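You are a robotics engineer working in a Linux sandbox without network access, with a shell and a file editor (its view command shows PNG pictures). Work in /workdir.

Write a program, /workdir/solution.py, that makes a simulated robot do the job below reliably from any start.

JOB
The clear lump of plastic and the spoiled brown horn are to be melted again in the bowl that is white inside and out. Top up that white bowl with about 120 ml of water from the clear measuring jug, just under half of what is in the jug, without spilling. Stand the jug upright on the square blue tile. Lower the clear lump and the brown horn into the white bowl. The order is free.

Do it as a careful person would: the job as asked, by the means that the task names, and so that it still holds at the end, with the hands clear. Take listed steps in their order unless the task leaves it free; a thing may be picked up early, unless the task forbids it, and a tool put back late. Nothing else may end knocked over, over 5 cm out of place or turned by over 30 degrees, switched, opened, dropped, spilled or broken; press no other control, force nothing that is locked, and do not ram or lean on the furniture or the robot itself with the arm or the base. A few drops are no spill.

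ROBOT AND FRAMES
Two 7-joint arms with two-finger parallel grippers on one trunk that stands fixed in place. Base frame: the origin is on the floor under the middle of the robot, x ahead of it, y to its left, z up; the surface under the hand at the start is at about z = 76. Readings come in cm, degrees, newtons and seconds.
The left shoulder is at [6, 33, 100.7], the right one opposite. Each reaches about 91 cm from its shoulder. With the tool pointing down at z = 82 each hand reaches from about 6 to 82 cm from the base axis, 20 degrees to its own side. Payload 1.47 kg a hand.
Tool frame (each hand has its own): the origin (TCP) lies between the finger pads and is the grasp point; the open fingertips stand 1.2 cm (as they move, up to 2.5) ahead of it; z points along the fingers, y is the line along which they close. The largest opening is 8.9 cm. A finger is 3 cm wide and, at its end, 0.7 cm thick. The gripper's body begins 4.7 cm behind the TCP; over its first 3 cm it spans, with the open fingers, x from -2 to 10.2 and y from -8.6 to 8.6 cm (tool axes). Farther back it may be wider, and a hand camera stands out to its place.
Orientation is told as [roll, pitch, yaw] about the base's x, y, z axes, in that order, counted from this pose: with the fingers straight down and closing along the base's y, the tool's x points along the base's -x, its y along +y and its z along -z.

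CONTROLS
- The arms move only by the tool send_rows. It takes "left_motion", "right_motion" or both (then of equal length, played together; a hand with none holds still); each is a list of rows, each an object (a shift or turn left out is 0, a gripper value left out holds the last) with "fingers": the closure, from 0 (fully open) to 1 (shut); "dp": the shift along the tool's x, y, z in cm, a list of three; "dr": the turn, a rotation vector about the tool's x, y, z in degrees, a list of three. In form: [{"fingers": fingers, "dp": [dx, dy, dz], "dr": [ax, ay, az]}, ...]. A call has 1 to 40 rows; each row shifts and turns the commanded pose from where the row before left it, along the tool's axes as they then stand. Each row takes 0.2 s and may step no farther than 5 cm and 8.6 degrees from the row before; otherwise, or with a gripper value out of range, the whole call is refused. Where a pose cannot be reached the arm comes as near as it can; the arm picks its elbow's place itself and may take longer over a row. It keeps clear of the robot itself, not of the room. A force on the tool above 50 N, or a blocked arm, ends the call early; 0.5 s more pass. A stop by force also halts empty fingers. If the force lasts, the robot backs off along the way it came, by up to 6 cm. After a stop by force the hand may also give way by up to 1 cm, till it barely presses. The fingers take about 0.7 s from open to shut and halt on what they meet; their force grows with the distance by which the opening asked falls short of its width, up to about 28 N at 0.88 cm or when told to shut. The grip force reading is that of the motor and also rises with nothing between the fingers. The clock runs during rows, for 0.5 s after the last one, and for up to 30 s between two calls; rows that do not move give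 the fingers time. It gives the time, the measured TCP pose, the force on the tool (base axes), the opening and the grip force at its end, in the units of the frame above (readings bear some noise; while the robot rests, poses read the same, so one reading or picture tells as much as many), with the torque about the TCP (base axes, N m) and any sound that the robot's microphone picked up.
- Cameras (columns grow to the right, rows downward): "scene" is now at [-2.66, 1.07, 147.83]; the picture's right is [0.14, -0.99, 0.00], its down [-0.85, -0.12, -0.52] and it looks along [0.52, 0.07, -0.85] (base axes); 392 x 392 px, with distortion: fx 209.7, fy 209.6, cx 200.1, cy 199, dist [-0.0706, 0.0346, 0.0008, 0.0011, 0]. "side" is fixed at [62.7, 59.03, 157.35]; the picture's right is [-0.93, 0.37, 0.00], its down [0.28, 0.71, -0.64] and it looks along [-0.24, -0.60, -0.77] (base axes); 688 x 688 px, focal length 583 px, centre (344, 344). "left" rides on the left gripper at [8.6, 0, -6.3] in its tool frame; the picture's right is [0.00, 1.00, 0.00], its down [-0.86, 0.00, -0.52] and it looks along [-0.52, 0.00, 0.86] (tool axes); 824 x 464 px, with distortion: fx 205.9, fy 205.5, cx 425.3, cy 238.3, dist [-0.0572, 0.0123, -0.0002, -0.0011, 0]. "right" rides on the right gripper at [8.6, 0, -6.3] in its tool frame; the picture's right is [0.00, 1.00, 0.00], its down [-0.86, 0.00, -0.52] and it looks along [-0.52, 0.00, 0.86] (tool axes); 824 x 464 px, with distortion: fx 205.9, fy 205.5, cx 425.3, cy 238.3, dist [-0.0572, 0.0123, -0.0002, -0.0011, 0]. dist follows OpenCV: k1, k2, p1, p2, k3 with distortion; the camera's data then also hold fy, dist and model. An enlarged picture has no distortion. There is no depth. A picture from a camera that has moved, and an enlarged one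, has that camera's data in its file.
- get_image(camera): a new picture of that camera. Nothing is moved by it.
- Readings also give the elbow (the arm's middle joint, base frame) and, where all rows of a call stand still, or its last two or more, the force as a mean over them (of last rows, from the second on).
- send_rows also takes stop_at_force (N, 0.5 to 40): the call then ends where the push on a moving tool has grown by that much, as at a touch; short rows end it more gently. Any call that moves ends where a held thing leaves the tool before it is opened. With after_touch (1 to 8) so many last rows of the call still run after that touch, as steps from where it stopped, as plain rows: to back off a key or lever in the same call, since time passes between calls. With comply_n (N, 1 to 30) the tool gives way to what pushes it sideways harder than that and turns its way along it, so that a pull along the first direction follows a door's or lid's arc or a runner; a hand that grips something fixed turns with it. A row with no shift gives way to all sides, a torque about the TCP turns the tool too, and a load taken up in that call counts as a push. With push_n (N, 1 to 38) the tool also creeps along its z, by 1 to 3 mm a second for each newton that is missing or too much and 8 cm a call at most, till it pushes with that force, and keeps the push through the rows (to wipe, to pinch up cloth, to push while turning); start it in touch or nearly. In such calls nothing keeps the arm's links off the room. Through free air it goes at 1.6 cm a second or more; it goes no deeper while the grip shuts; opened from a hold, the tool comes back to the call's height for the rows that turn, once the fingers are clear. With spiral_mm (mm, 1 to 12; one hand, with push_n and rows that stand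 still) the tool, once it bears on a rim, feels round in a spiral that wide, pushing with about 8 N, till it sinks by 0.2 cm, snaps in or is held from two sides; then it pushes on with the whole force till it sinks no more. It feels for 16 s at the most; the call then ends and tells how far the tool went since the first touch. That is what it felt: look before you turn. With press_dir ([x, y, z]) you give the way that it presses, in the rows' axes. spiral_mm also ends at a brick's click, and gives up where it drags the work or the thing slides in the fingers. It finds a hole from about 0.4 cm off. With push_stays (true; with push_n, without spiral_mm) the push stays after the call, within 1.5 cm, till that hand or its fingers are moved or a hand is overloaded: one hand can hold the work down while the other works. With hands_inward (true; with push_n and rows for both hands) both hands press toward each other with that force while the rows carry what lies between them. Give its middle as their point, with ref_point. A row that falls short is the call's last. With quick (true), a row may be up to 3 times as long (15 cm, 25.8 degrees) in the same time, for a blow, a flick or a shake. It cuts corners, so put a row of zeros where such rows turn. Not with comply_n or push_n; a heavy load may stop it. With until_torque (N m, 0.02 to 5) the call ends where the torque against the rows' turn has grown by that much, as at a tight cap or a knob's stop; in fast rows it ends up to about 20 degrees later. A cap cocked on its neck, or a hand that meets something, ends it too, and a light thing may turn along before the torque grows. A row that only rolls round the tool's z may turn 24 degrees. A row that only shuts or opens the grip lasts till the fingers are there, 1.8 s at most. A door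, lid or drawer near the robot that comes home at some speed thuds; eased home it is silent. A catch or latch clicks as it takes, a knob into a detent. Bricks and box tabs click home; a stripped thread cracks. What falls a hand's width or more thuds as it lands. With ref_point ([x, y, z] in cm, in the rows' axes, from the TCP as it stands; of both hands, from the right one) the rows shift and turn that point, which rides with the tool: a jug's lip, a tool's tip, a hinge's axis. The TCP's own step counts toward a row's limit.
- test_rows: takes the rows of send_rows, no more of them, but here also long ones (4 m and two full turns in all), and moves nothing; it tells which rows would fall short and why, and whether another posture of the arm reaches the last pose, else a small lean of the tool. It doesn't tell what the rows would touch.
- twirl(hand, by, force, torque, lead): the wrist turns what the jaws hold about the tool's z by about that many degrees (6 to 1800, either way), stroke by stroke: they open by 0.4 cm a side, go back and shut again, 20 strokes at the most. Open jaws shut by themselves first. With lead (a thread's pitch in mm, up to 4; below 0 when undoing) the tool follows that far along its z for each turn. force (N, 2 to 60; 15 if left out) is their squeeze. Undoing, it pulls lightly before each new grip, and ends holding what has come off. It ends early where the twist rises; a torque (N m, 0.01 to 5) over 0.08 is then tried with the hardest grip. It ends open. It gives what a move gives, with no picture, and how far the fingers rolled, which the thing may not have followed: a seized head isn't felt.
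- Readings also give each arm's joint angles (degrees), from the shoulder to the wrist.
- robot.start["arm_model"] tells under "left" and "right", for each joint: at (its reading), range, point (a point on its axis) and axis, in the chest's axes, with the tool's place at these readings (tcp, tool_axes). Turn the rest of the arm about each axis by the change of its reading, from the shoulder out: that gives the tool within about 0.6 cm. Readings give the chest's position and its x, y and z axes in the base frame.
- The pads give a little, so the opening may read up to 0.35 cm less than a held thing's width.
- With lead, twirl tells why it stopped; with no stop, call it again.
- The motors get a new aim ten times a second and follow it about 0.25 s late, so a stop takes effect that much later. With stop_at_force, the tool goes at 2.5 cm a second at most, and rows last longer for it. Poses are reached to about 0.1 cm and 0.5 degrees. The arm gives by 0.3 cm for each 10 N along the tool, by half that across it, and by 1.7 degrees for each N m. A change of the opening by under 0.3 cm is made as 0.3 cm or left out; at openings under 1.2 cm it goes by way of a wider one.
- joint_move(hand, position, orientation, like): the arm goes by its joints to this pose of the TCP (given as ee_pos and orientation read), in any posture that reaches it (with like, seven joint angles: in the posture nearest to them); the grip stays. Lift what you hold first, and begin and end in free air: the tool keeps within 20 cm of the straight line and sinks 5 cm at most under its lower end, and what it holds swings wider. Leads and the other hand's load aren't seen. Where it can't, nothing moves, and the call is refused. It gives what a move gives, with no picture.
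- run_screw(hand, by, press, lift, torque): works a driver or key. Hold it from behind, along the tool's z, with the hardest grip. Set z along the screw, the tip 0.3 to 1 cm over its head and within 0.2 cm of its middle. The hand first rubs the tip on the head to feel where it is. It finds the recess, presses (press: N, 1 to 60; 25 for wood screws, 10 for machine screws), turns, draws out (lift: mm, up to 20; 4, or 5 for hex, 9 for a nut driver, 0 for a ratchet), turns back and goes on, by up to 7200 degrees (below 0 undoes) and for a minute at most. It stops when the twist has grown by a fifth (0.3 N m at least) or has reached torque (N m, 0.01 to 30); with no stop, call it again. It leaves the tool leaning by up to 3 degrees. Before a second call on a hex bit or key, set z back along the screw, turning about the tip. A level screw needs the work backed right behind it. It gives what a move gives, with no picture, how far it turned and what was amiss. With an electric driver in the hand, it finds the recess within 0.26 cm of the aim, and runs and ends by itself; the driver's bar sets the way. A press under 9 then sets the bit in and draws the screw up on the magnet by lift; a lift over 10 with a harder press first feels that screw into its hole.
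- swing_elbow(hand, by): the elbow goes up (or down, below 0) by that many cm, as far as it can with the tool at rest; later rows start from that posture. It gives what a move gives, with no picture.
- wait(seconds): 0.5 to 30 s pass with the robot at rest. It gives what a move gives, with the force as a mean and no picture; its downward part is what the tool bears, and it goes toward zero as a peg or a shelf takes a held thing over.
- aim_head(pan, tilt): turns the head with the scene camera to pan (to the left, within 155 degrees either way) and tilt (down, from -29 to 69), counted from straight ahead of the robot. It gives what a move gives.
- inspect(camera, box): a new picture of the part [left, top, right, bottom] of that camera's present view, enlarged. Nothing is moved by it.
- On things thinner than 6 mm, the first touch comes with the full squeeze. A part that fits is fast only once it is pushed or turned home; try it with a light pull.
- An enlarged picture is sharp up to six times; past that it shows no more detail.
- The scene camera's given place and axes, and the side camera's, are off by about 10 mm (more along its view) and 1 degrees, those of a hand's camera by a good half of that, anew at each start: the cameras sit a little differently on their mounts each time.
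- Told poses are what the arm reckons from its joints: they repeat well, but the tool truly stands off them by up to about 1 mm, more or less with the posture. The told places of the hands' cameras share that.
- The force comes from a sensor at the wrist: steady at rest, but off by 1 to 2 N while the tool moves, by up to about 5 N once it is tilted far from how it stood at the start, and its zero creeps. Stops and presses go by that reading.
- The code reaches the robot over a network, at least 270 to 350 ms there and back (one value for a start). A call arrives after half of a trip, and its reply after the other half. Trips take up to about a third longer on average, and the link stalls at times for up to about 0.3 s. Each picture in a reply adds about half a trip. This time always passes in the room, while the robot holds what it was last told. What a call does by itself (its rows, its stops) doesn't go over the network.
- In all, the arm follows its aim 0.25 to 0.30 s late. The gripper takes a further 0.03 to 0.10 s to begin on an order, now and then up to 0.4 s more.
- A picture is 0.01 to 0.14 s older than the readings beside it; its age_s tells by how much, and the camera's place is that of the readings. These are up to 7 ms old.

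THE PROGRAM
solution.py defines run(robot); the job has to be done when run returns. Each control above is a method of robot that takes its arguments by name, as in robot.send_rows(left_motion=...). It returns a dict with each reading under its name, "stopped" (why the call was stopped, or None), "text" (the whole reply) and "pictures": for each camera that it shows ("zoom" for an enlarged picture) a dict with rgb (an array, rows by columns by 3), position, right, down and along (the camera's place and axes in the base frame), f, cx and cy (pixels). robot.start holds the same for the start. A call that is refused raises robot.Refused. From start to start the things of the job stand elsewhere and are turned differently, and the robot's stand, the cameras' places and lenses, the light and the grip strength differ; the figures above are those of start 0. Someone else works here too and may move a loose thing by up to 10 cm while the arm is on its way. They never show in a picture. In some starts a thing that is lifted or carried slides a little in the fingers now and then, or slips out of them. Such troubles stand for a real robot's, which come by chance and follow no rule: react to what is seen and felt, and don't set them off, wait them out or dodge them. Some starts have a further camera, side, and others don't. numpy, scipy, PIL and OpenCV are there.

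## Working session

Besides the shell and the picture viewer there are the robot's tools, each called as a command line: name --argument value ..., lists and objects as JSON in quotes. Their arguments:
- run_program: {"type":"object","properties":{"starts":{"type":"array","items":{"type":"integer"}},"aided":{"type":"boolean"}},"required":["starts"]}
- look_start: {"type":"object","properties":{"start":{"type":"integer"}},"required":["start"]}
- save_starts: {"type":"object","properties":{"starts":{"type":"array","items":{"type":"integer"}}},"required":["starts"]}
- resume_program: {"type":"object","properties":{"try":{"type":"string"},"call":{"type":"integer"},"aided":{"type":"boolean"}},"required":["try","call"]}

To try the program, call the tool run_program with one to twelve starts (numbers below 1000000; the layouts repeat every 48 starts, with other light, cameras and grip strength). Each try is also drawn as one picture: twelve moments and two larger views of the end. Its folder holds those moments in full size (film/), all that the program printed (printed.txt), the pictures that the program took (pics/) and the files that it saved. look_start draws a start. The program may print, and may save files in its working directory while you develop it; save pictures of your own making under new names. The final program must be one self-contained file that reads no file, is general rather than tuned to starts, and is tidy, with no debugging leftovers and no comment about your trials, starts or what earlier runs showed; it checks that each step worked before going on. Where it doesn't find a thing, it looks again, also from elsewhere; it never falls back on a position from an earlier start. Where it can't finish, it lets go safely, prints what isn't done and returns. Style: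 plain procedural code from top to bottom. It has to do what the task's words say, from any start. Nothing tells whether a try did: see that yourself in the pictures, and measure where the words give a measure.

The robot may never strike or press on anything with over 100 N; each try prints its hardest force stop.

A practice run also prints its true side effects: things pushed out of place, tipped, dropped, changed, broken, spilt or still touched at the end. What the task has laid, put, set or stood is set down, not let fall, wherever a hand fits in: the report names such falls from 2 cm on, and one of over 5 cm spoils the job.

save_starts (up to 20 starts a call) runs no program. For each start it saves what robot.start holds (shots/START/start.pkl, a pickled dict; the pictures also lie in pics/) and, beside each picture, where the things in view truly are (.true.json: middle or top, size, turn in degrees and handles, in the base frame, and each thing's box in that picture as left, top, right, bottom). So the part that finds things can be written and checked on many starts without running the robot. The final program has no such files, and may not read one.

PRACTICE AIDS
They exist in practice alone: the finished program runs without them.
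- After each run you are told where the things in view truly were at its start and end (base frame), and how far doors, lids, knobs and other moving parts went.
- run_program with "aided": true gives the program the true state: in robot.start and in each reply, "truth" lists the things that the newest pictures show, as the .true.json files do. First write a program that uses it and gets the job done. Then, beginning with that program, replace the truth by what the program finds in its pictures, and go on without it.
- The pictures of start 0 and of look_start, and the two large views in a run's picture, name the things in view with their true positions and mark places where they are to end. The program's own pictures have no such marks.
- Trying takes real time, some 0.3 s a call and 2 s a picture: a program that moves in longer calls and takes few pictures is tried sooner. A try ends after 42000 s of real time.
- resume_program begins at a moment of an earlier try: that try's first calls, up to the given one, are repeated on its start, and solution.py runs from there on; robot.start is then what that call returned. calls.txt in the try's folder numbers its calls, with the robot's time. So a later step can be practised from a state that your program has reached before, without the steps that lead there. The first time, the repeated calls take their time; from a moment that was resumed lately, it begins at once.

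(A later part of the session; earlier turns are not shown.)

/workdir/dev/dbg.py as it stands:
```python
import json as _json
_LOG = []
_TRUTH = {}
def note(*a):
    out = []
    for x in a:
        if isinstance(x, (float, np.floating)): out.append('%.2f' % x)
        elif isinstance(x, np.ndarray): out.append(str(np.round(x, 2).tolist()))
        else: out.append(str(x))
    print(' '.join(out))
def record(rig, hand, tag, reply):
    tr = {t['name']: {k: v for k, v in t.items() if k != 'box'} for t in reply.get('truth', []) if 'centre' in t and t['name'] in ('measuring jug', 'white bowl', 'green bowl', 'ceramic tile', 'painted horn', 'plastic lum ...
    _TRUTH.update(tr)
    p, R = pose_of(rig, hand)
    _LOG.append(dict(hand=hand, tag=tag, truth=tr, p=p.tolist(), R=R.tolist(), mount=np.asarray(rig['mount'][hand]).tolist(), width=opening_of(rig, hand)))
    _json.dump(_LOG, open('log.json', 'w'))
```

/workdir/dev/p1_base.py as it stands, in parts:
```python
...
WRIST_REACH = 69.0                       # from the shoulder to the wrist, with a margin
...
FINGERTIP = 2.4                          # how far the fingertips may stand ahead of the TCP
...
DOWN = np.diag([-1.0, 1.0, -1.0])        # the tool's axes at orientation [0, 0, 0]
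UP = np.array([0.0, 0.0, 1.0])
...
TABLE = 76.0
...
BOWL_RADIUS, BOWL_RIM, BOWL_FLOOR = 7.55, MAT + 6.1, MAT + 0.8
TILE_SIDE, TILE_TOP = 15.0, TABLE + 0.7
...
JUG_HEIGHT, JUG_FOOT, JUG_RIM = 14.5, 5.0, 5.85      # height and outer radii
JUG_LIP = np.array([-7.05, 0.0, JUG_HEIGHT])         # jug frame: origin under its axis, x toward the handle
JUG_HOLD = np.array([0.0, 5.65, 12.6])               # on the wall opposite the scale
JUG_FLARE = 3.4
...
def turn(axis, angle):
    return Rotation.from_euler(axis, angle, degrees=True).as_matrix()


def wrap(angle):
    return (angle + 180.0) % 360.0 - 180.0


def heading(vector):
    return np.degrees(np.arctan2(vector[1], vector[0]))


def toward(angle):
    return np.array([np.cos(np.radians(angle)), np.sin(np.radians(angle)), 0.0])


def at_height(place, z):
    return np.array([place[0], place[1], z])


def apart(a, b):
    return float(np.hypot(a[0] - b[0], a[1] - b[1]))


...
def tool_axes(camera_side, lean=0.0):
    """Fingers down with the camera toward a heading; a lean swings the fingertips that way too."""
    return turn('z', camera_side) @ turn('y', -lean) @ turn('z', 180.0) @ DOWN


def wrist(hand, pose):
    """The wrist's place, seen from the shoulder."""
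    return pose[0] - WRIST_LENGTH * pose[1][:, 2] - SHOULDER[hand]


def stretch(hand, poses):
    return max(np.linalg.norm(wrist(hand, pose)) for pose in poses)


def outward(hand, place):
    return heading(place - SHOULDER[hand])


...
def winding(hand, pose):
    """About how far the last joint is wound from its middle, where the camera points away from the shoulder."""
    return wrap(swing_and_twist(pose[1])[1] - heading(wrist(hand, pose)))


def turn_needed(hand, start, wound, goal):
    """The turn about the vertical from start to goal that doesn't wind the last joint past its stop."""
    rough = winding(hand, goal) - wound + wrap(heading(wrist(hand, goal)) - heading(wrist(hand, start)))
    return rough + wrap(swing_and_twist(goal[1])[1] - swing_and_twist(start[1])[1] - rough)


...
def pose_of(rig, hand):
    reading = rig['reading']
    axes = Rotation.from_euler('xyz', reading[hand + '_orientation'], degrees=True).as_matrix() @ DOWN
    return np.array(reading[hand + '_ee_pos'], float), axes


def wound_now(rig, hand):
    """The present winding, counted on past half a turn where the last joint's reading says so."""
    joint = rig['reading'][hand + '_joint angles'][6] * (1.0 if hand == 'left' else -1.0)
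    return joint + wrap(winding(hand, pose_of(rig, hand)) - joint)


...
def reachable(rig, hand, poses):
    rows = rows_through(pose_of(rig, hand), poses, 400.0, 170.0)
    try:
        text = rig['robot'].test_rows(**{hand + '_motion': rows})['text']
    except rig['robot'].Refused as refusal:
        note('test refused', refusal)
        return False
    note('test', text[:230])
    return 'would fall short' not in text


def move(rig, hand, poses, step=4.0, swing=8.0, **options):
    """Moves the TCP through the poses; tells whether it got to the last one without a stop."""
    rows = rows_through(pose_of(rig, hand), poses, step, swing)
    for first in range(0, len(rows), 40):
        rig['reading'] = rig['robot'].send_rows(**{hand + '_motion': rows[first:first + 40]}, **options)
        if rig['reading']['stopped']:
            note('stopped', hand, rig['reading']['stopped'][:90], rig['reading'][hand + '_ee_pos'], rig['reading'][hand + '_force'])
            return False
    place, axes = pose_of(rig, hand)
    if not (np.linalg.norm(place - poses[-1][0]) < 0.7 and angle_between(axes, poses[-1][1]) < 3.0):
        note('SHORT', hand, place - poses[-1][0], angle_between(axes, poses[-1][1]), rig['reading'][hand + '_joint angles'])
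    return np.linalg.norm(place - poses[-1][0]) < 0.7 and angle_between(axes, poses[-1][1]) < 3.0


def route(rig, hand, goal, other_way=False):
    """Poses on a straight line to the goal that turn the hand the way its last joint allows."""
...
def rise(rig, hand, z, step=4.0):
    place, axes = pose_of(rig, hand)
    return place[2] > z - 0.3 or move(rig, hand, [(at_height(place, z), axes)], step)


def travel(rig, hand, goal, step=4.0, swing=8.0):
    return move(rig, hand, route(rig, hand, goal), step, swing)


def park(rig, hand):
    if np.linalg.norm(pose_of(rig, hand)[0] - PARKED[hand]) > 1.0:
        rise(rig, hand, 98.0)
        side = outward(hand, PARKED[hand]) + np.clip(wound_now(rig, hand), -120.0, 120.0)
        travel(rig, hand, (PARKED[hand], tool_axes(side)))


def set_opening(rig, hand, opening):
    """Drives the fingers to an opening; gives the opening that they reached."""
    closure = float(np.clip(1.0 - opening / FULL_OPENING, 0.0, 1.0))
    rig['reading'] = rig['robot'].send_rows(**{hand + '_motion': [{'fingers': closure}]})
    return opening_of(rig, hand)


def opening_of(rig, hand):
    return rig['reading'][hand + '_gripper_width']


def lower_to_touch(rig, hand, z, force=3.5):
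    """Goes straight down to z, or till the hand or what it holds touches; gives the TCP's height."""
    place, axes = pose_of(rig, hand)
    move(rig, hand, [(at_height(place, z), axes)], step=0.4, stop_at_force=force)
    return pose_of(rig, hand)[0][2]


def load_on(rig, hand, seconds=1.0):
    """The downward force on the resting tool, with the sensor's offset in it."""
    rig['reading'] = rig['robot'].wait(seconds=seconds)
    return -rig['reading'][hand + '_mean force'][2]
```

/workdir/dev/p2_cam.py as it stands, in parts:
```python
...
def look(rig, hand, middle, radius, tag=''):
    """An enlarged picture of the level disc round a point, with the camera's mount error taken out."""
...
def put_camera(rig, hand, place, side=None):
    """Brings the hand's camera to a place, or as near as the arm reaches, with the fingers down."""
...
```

View /tmp/a.png

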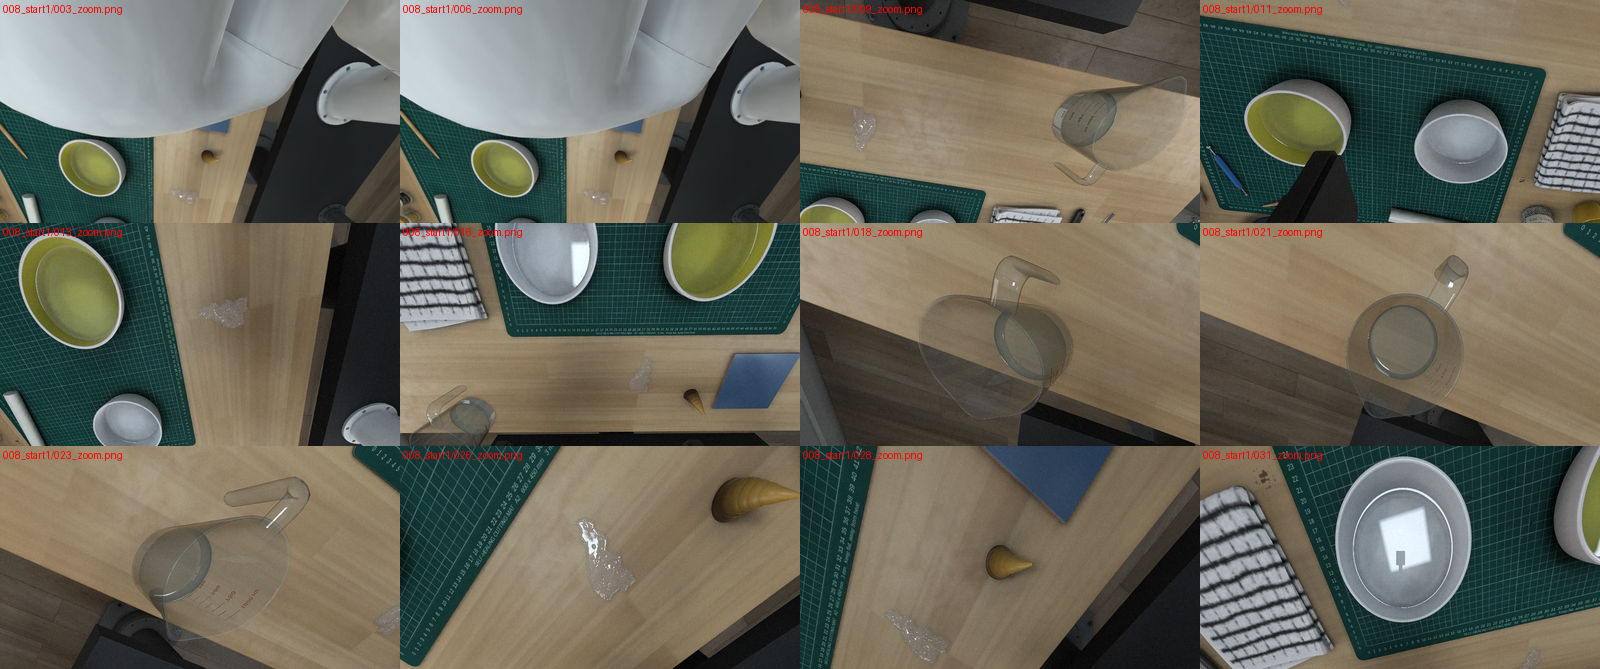

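```bash
cd /workdir && cat > dev/p4_jug.py <<'E'
# ---------------------------------------------------------------- the jug

CARRY = BOWL_RIM + 2.2                   # height of the underside of whatever is carried
JUG_OPENING = 4.2


def jug_axes(handle, tilt=0.0):
    return turn('z', handle) @ turn('y', -tilt)


def jug_grip(lean):
    """The tool's pose in the jug's frame: astride the wall, leaning toward the handle."""
    return JUG_HOLD + 0.012 * lean * UP, turn('x', -JUG_FLARE) @ tool_axes(0.0, -lean)


def holding(grip, foot, handle, tilt=0.0):
    axes = jug_axes(handle, tilt)
    return foot + axes @ grip[0], axes @ grip[1]


def pouring(grip, bowl, handle, tilt):
    """The tool's pose with the jug's lip low over the bowl and its wall clear of the rim."""
    axes = jug_axes(handle, tilt)
    hang = (axes @ (JUG_LIP - [-JUG_FOOT, 0.0, 0.0]))[2]
    lowest = np.interp(tilt, [40.0, 55.0], [CARRY, BOWL_RIM - 0.6])
    lip = at_height(bowl + 2.0 * toward(handle), max(BOWL_RIM + 3.6, lowest + hang))
    return holding(grip, lip - axes @ JUG_LIP, handle, tilt)


def drawn_in(pose, reach=WRIST_REACH - 1.0):
    """The pose, moved toward the left shoulder as far as the arm needs."""
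    place, axes = pose
    while stretch('left', [(place, axes)]) > reach:
        place = place - 0.5 * toward(heading(wrist('left', (place, axes))))
    return place, axes


def tipping(grip, bowl, handle):
    """Poses from upright beside the bowl to a tilt at which nothing runs out yet."""
    return [drawn_in(pouring(grip, bowl, handle, tilt)) for tilt in (0.0, 15.0, 30.0, 42.0)] + \
           [pouring(grip, bowl, handle, SAFE_TILT)]


def carrying(grip, start, wound, goal):
    """Poses on a straight line for the upright jug, from one pose of the tool to another."""
    feet, handles = [], []
    for place, axes in (start, goal):
        jug = axes @ grip[1].T
        feet.append(place - jug @ grip[0])
        handles.append(heading(jug[:, 0]))
    total = turn_needed('left', start, wound, goal)
    total += wrap(handles[1] - handles[0] - total)
    return [holding(grip, feet[0] + part * (feet[1] - feet[0]), handles[0] + part * total)
            for part in np.linspace(0.0, 1.0, int(abs(total) / 30.0) + 2)[1:]]


def pour_headings(world, grip):
    """Headings of the handle from which the jug can be poured, the best first."""
    bowl, options = world['bowl'], []
    for offset in range(-140, 141, 10):
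        handle = outward('left', bowl) + offset
        reach = stretch('left', [pouring(grip, bowl, handle, tilt) for tilt in (SAFE_TILT, 60.0, 72.0)])
        body = [bowl + distance * toward(handle) for distance in (10.0, 16.0)]
        room = min([apart(spot, place) - radius - JUG_RIM for spot in body for place, radius in low_things(world)]
                   + [9.0])
        if reach < WRIST_REACH + 0.7 and room > 1.5:
            options.append((max(reach, 62.0) + 0.02 * abs(offset - 120) - 0.2 * min(room, 5.0), handle))
    return [handle for _, handle in sorted(options)]


def stand_headings(world, grip, spot, present):
    """Headings of the handle with which the jug can be stood on a spot, the best first."""
    options = []
    for offset in range(-140, 141, 10):
        handle = outward('left', spot) + offset
        reach = stretch('left', [holding(grip, at_height(spot, CARRY), handle)])
        room = min([apart(spot + 9.5 * toward(handle), place) - radius for place, radius in low_things(world)] + [9.0])
        if reach < WRIST_REACH + 0.7 and room > 3.0:
            options.append((max(reach, 62.0) + 0.01 * abs(wrap(handle - present)), handle))
    return [handle for _, handle in sorted(options)]


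def low_things(world):
    """Places and radii of what stands on the table as high as the bowl."""
    return [(place, BOWL_RADIUS) for place in world['other bowls']] + \
           ([(world['horn'], 2.6)] if world.get('horn') is not None else [])


SAFE_TILT = 50.0
E
cat > dev/e7.py <<'E'
def T(name):
    t = _TRUTH[name]; c = np.array(t['centre'], float)
    if name == 'measuring jug':
        return at_height(c - 1.55 * toward(t['yaw']), c[2] - 7.25), t['yaw']
    return c

def snap(rig, hand, tag):
    r = rig['robot'].get_image(camera=hand); record(rig, hand, 'N:' + tag, r)
    t = _LOG[-1]['truth']; p, R = pose_of(rig, hand)
    for n in ('measuring jug', 'painted horn', 'plastic lump'):
        if n in t and np.linalg.norm(t[n]['centre'] - p) < 12 and tag[0] == n.split()[1][0]:
            note(tag, 'in hand', R.T @ (t[n]['centre'] - p), t[n].get('tilt'), opening_of(rig, hand))

def jug_views(rig, hand):
    J, yaw = T('measuring jug'); out = outward(hand, J)
    for k in (-1, 0, 1):
        put_camera(rig, hand, at_height(J + 17 * k * toward(out + 90) + 6 * toward(out), 114.0), out)
        look(rig, hand, at_height(J, 86.0), 12.5, 'jug')

def pick(rig, hand, name, tag):
    for i in range(3):
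        P = T(name)
        put_camera(rig, hand, at_height(P, 104.0))
        look(rig, hand, at_height(P, TABLE), 13, tag)
        if apart(P, T(name)) < 0.5: break
        note('MOVED', name, P, T(name))
    side = outward(hand, P) if tag == 'horn' else 0.0
    set_opening(rig, hand, 6.0)
    travel(rig, hand, (at_height(P, 88.0), tool_axes(side)))
    look(rig, hand, at_height(P, TABLE), 8, tag + '2')
    if apart(P, T(name)) > 0.5: note('MOVED late', name, P, T(name))
    move(rig, hand, [(at_height(P, 82.0), tool_axes(side))], 2.0)
    lower_to_touch(rig, hand, 79.5 if tag == 'horn' else 78.6)
    w = set_opening(rig, hand, 0.0)
    rise(rig, hand, CARRY + 4.0, 2.0)
    snap(rig, hand, tag + ' up')

def run(robot):
    rig = {'robot': robot, 'reading': robot.start, 'mount': {'left': np.zeros(6), 'right': np.zeros(6)}}
    _TRUTH.update({t['name']: t for t in robot.start['truth'] if 'centre' in t})
    put_camera(rig, 'right', np.array([30.0, -25.0, 120.0]), 160.0)
    look(rig, 'right', np.array([40.0, -22.0, TABLE]), (24, 34), 'survey')
    put_camera(rig, 'right', np.array([55.0, -25.0, 118.0]), 20.0)
    look(rig, 'right', np.array([42.0, -18.0, TABLE]), (24, 30), 'survey')
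    park(rig, 'right')
    put_camera(rig, 'left', np.array([28.0, 17.0, 120.0]), 190.0)
    look(rig, 'left', np.array([38.0, 25.0, TABLE]), (22, 36), 'survey')
    look(rig, 'left', np.array([68.0, 10.0, TABLE]), (24, 34), 'survey')
    put_camera(rig, 'left', np.array([62.0, 15.0, 118.0]), 0.0)
    look(rig, 'left', np.array([48.0, 12.0, TABLE]), (28, 42), 'survey')
    H, L, tile = T('painted horn'), T('plastic lump'), T('ceramic tile')
    if apart(H, tile) < 17 or stretch('left', [(at_height(H, 92.0), DOWN)]) > 68:
        park(rig, 'left')
        pick(rig, 'right', 'painted horn', 'horn')
        S = L + [-9.0, -8.0, 0]
        travel(rig, 'right', (at_height(S, CARRY + 4), tool_axes(outward('right', S))))
        move(rig, 'right', [(at_height(S, 81.5), pose_of(rig, 'right')[1])], 2.0)
        note('staged at', lower_to_touch(rig, 'right', 78.5))
        set_opening(rig, 'right', 6.0); rise(rig, 'right', 92.0)
        look(rig, 'right', at_height(S, TABLE), 10, 'horn3')
        park(rig, 'right')
    jug_views(rig, 'left')
    J, yaw = T('measuring jug')
    world = {'bowl': T('white bowl'), 'other bowls': [T('green bowl')], 'horn': T('painted horn')}
    set_opening(rig, 'left', JUG_OPENING)
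    for lean in (0.0, 15.0, 25.0, 35.0):
        grip = jug_grip(lean)
        if not (pour_headings(world, grip) and stand_headings(world, grip, tile, 0.0)): continue
        over = holding(grip, at_height(J, CARRY), yaw)
        ways = [route(rig, 'left', over)] + ([route(rig, 'left', over, True)] if abs(winding('left', over)) > 150 else [])
        ways = [w for w in ways if reachable(rig, 'left', w + [holding(grip, J, yaw)])]
        if ways: break
    note('lean', lean, 'winding', winding('left', over))
    move(rig, 'left', ways[0])
    snap(rig, 'left', 'over jug')
    if apart(J, T('measuring jug')[0]) > 0.5:
        note('MOVED jug', J, T('measuring jug')); J, yaw = T('measuring jug'); travel(rig, 'left', holding(grip, at_height(J, CARRY), yaw))
    move(rig, 'left', [holding(grip, J + 4.8 * UP, yaw)], 2.0)
    move(rig, 'left', [holding(grip, J, yaw)], 0.5, stop_at_force=5.0)
    set_opening(rig, 'left', 0.0)
    snap(rig, 'left', 'j gripped')
    move(rig, 'left', [holding(grip, at_height(J, CARRY), yaw)], 1.2)
    snap(rig, 'left', 'j lifted')
    for i in range(3):
        B = world['bowl']
        for handle in pour_headings(world, grip)[:5]:
            tip = tipping(grip, B, handle)
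            way = carrying(grip, pose_of(rig, 'left'), wound_now(rig, 'left'), tip[0])
            if reachable(rig, 'left', way + tip[1:] + [pouring(grip, B, handle, 60.0), pouring(grip, B, handle, 72.0)]): break
        note('pour offset', wrap(handle - outward('left', B)))
        move(rig, 'left', way, 2.5, 6.0)
        snap(rig, 'left', 'j beside')
        world['bowl'] = T('white bowl')
        if apart(B, world['bowl']) < 0.5: break
        note('MOVED bowl', B, world['bowl'])
    move(rig, 'left', tip[1:], 1.5, 3.0)
    w0 = load_on(rig, 'left')
    snap(rig, 'left', 'j tipped')
    final = 63.0 + (int(abs(J[1]) * 10 + 0.5) % 4) * 2.0
    move(rig, 'left', [pouring(grip, B, handle, 56.0)], 1.0, 1.0)
    move(rig, 'left', [pouring(grip, B, handle, t) for t in (60.0, final)], 1.0, 0.4)
    w1 = load_on(rig, 'left', 1.0); w2 = load_on(rig, 'left', 2.0); w3 = load_on(rig, 'left', 1.0)
    tilt = np.degrees(np.arccos((pose_of(rig, 'left')[1] @ grip[1].T)[2, 2]))
    snap(rig, 'left', 'j poured')
    move(rig, 'left', [pouring(grip, B, handle, 58.0), tip[-1]], 1.0, 2.0)
    w4 = load_on(rig, 'left')
    note('POUR', final, tilt, 'loads', w0, w1, w2, w3, w4)
    move(rig, 'left', tip[-2::-1], 1.5, 4.0)
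    snap(rig, 'left', 'j upright')
    for i in range(3):
        tile = T('ceramic tile')
        for h2 in stand_headings(world, grip, tile, handle)[:6]:
            way = carrying(grip, pose_of(rig, 'left'), wound_now(rig, 'left'), holding(grip, at_height(tile, CARRY), h2))
            if reachable(rig, 'left', way + [holding(grip, at_height(tile, TILE_TOP), h2)]): break
        move(rig, 'left', way, 2.5, 6.0)
        snap(rig, 'left', 'j over tile')
        if apart(tile, T('ceramic tile')) < 0.5: break
        note('MOVED tile', tile, T('ceramic tile'))
    goal = holding(grip, at_height(tile, TILE_TOP), h2)
    move(rig, 'left', [(goal[0] + 2.0 * UP, goal[1])], 1.5)
    note('jug down', lower_to_touch(rig, 'left', goal[0][2] - 1.0, 5.0) - goal[0][2])
    set_opening(rig, 'left', JUG_OPENING)
    rise(rig, 'left', goal[0][2] + 7.0, 2.0)
    travel(rig, 'left', (np.array([40.0, 20.0, 104.0]), tool_axes(-20.0)))
    set_opening(rig, 'right', 8.9)
    jug_views(rig, 'right')
    park(rig, 'right')
    for name, tag, shift in (('plastic lump', 'lump', 1.8), ('painted horn', 'horn', -1.3)):
        pick(rig, 'left', name, tag)
        B = T('white bowl'); out = outward('left', B)
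        for lean in range(0, 45, 5):
            axes = tool_axes(out, lean)
            aim = B + shift * toward(out + 90) - FINGERTIP * axes[:, 2]
            if stretch('left', [(at_height(aim, CARRY + 4), axes)]) < WRIST_REACH: break
        travel(rig, 'left', (at_height(aim, CARRY + 4), axes), 3.0)
        snap(rig, 'left', tag + ' over bowl')
        move(rig, 'left', [(at_height(aim, 84.0), axes)], 1.5)
        z = lower_to_touch(rig, 'left', 79.0)
        note(tag, 'lean', lean, 'touch', z)
        set_opening(rig, 'left', 3.0 if tag == 'lump' else 4.8)
        rise(rig, 'left', CARRY + 4, 1.5)
        put_camera(rig, 'left', at_height(B, 106.0))
        look(rig, 'left', at_height(B, BOWL_RIM), 10, 'in bowl')
    note('end', rig['reading']['t'], {k: _TRUTH[k] for k in ('painted horn',)})
E
sed -i "s/    note('test', text\[:230\])/    if 'would fall short' in text: note('test', text[:230])/" dev/p1_base.py
cat dev/p1_base.py dev/dbg.py dev/p2_cam.py dev/p4_jug.py dev/e7.py > solution.py
```

```text
(no output)
```

run_program --starts '[0,16]' --aided true

```text
start 0: the program ran to its end; ended at 198 s after 113 calls; force stops 0; side effects: none; picture: runs/009_start0/film.png
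truly, at the start (base frame, cm): measuring jug middle [35.9, 27.2, 83.2], turned 47.0 degrees; white bowl middle [68.3, 18.8, 79.3], turned -58.0 degrees; ceramic tile top [40.0, -23.0, 76.7], turned -95.0 degrees; plastic lump middle [41.5, 5.0, 76.5]; painted horn middle [39.8, -11.7, 79.2], turned -91.0 degrees; ceramic tile middle [40.0, -23.0, 76.3], turned -90.0 degrees; green bowl middle [65.7, -2.0, 79.3], turned -90.0 degrees
truly, at the end (base frame, cm): measuring jug middle [41.0, -22.5, 83.9], turned 26.0 degrees; white bowl middle [68.3, 18.8, 79.3], turned -58.0 degrees; ceramic tile top [40.0, -23.0, 76.7], turned -95.0 degrees; plastic lump middle [68.5, 22.8, 78.3]; painted horn middle [67.8, 17.8, 80.0], turned -19.0 degrees; cutting mat middle [74.0, 5.5, 76.1], turned -90.0 degrees; green bowl middle [65.7, -2.0, 79.3], turned -90.0 degrees; checked tea towel middle [65.3, 48.3, 77.1], its own corners [[53.9, 56.7, 76.3], [53.7, 55.7, 76.9], [53.1, 55.1, 77.5], [55.0, 57.0, 77.8]], 26% lying open; pellet jar lid middle [87.0, 43.5, 84.2], turned -90.0 degrees; plastic roller middle [91.7, 21.9, 77.6], turned -99.0 degrees; pellet jar middle [87.0, 43.5, 80.2], turned -90.0 degrees; probe thermometer middle [54.0, -57.0, 76.8], turned -90.0 degrees; heat gun switch middle [61.5, -60.0, 82.2], slid to 0.0 (shut 0.0, open 1.0)
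truly, parts that move: thermometer button slides from 0 (shut) to 2 (open) mm: -0 at the start, -0 to -0 on the way, -0 at the end; heat gun switch slides from 0 (shut) to 10 (open) mm: 0 at the start, 0 to 0 on the way, 0 at the end; kitchen scale tare button slides from 0 (shut) to 2 (open) mm: -0 at the start, -0 to -0 on the way, -0 at the end
horn up in hand [0.09, 0.1, 0.38] 0 3.08
stopped right stopped in row 8 (right hand): the force on the tool changed by as much as was asked; the  [32.56, -2.98, 79.54] [-0.1, -0.5, 1.1]
staged at 79.54
lean 0.00 winding 52.03
j gripped in hand [1.43, 5.26, 5.66] 0 0.60
j lifted in hand [1.43, 5.19, 6.08] 1 0.60
pour offset 90.00
j beside in hand [1.5, 5.17, 6.56] 1 0.60
j tipped in hand [1.47, 5.24, 6.49] 50 0.60
j poured in hand [1.49, 5.21, 6.47] 65 0.60
POUR 65.00 65.20 loads 4.10 3.69 3.53 3.49 3.70
j upright in hand [1.28, 5.2, 6.84] 2 0.60
j over tile in hand [1.28, 5.17, 6.8] 3 0.60
stopped left stopped in row 5 (left hand): the force on the tool changed by as much as was asked; the c [37.0, -18.2, 90.45] [0.3, -0.2, -2.6]
jug down 1.15
lump up in hand [0.19, 0.48, 1.27] None 0.55
lump over bowl in hand [0.12, 0.47, 1.24] None 0.48
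stopped left stopped in row 13 (left hand): the force on the tool changed by as much as was asked; the  [68.67, 20.52, 79.77] [0.2, -0.2, 0.8]
lump lean 0 touch 79.77
horn up in hand [-0.32, 0.01, 0.12] 7 3.13
horn over bowl in hand [-0.31, 0.09, 0.07] 7 3.13
stopped left stopped in row 12 (left hand): the force on the tool changed by as much as was asked; the  [68.05, 17.57, 80.35] [0.1, 0.0, 0.6]
horn lean 0 touch 80.35
end 197.30 {'painted horn': {'name': 'painted horn', 'centre': [67.8, 17.8, 80.0], 'size': [3.9, 4.2, 6.4], 'yaw': -19.0, 'tilt': 0, 'foot_top_z': [76.8, 83.2]}}

start 16: the program ran to its end; ended at 171 s after 94 calls; force stops 0; side effects: none; picture: runs/009_start16/film.png
truly, at the start (base frame, cm): measuring jug middle [42.3, 39.6, 83.2], turned -3.0 degrees; white bowl middle [79.0, 18.9, 79.3], turned 92.0 degrees; ceramic tile top [45.0, -28.0, 76.7], turned -95.0 degrees; plastic lump middle [46.5, 0.0, 76.5]; painted horn middle [50.7, -7.5, 79.2], turned -98.0 degrees; ceramic tile middle [45.0, -28.0, 76.3], turned -90.0 degrees; green bowl middle [70.7, -7.0, 79.3], turned -90.0 degrees
truly, at the end (base frame, cm): measuring jug middle [46.3, -27.2, 83.9], turned 31.0 degrees; white bowl middle [79.0, 18.9, 79.3], turned 92.0 degrees; ceramic tile top [45.0, -28.0, 76.7], turned -95.0 degrees; plastic lump middle [80.3, 17.9, 78.1]; painted horn middle [49.2, 0.8, 79.2], turned -89.0 degrees; checked tea towel middle [70.3, 43.3, 77.1], its own corners [[58.9, 51.7, 76.3], [58.7, 50.7, 76.9], [58.1, 50.1, 77.5], [60.0, 52.0, 77.8]], 26% lying open; cutting mat middle [79.0, 0.5, 76.1], turned -90.0 degrees; pellet jar lid middle [92.0, 38.5, 84.2], turned -90.0 degrees; green bowl middle [70.7, -7.0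, 79.3], turned -90.0 degrees; pellet jar middle [92.0, 38.5, 80.2], turned -90.0 degrees; plastic roller middle [96.7, 16.9, 77.6], turned -99.0 degrees; weighing cup middle [88.5, 49.0, 78.5], turned -90.0 degrees; brown paint pot lid middle [108.5, 25.0, 80.3], turned -90.0 degrees; slotted spoon middle [73.8, 58.5, 77.2], turned 5.0 degrees; gold paint pot lid middle [109.3, 17.5, 80.3], turned -90.0 degrees; black paint pot lid middle [108.5, 10.0, 80.3], turned -90.0 degrees
truly, parts that move: thermometer button slides from 0 (shut) to 2 (open) mm: -0 at the start, -0 to -0 on the way, -0 at the end; dial turns from 0 (shut) to 355 (open) degrees: 0 at the start, 0 to 0 on the way, 0 at the end; kitchen scale tare button slides from 0 (shut) to 2 (open) mm: -0 at the start, -0 to -0 on the way, -0 at the end; heat gun switch slides from 0 (shut) to 10 (open) mm: 0 at the start, 0 to 0 on the way, 0 at the end
lean 0.00 winding -24.43
j gripped in hand [1.53, 5.25, 5.75] 0 0.59
j lifted in hand [1.45, 5.14, 6.19] 1 0.59
pour offset 40.00
j beside in hand [1.43, 5.12, 6.19] 1 0.59
j tipped in hand [1.49, 5.16, 6.08] 49 0.59
j poured in hand [1.45, 5.22, 6.13] 65 0.59
POUR 65.00 65.10 loads 5.93 5.99 5.86 5.80 5.53
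j upright in hand [1.39, 5.22, 6.15] 1 0.59
j over tile in hand [1.43, 5.11, 6.16] 2 0.59
stopped left stopped in row 7 (left hand): the force on the tool changed by as much as was asked; the c [41.95, -23.3, 89.67] [0.5, 0.3, -1.9]
jug down 0.37
lump up in hand [0.06, 0.43, 1.27] None 0.56
lump over bowl in hand [-0.03, 0.4, 1.22] None 0.49
stopped left stopped in row 13 (left hand): the force on the tool changed by as much as was asked; the  [78.85, 20.8, 79.89] [1.0, 0.6, 0.3]
lump lean 15 touch 79.89
MOVED late painted horn [50.7, -7.5, 79.2] [49.2, 0.8, 79.2]
stopped left stopped in row 13 (left hand): the force on the tool changed by as much as was asked; the  [78.18, 17.71, 79.56] [0.9, 0.3, 1.0]
horn lean 15 touch 79.56
end 170.50 {'painted horn': {'name': 'painted horn', 'centre': [49.2, 0.8, 79.2], 'size': [3.9, 4.2, 6.4], 'yaw': -89.0, 'tilt': 0, 'foot_top_z': [76.0, 82.4]}}
```

```bash
cd /workdir
python3 - <<'E'
s=open('dev/e7.py').read()
a=s.index('def pick('); b=s.index('def run(')
s=s[:a]+'''def pick(rig, hand, name, tag):
  for attempt in range(3):
    for i in range(3):
        P = T(name)
        put_camera(rig, hand, at_height(P, 104.0))
        look(rig, hand, at_height(P, TABLE), 13, tag)
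        if apart(P, T(name)) < 0.5: break
        note('MOVED', name, P, T(name))
    side = outward(hand, P) if tag == 'horn' else 0.0
    set_opening(rig, hand, 6.0)
    travel(rig, hand, (at_height(P, 88.0), tool_axes(side)))
    look(rig, hand, at_height(P, TABLE), 8, tag + '2')
    snap(rig, hand, 'x')
    if apart(P, T(name)) > 0.5: note('MOVED late', name, P, T(name)); continue
    move(rig, hand, [(at_height(P, 82.0), tool_axes(side))], 2.0)
    lower_to_touch(rig, hand, 79.5 if tag == 'horn' else 78.6)
    w = set_opening(rig, hand, 0.0)
    rise(rig, hand, CARRY + 4.0, 2.0)
    snap(rig, hand, tag + ' up')
    if opening_of(rig, hand) > 0.2: return
    note('EMPTY', name, P, T(name))

'''+s[b:]
s=s.replace("final = 63.0 + (int(abs(J[1]) * 10 + 0.5) % 4) * 2.0","final = 66.0 + (int(abs(J[0]) * 10 + 0.5) % 4) * 2.0")
s=s.replace("note('end', rig['reading']['t'], {k: _TRUTH[k] for k in ('painted horn',)})","note('end', rig['reading']['t'], _TRUTH['painted horn']['tilt'])")
s=s.replace("            note(tag, 'in hand',","            if tag not in ('j gripped', 'j beside', 'j upright'): note(tag, ':',")
open('dev/e7.py','w').write(s)
s=open('dev/p1_base.py').read()
s=s.replace("            note('stopped', hand,","            if 'as was asked' not in rig['reading']['stopped']: note('stopped', hand,")
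open('dev/p1_base.py','w').write(s)
E
cat dev/p1_base.py dev/dbg.py dev/p2_cam.py dev/p4_jug.py dev/e7.py > solution.py
```

```text
(no output)
```

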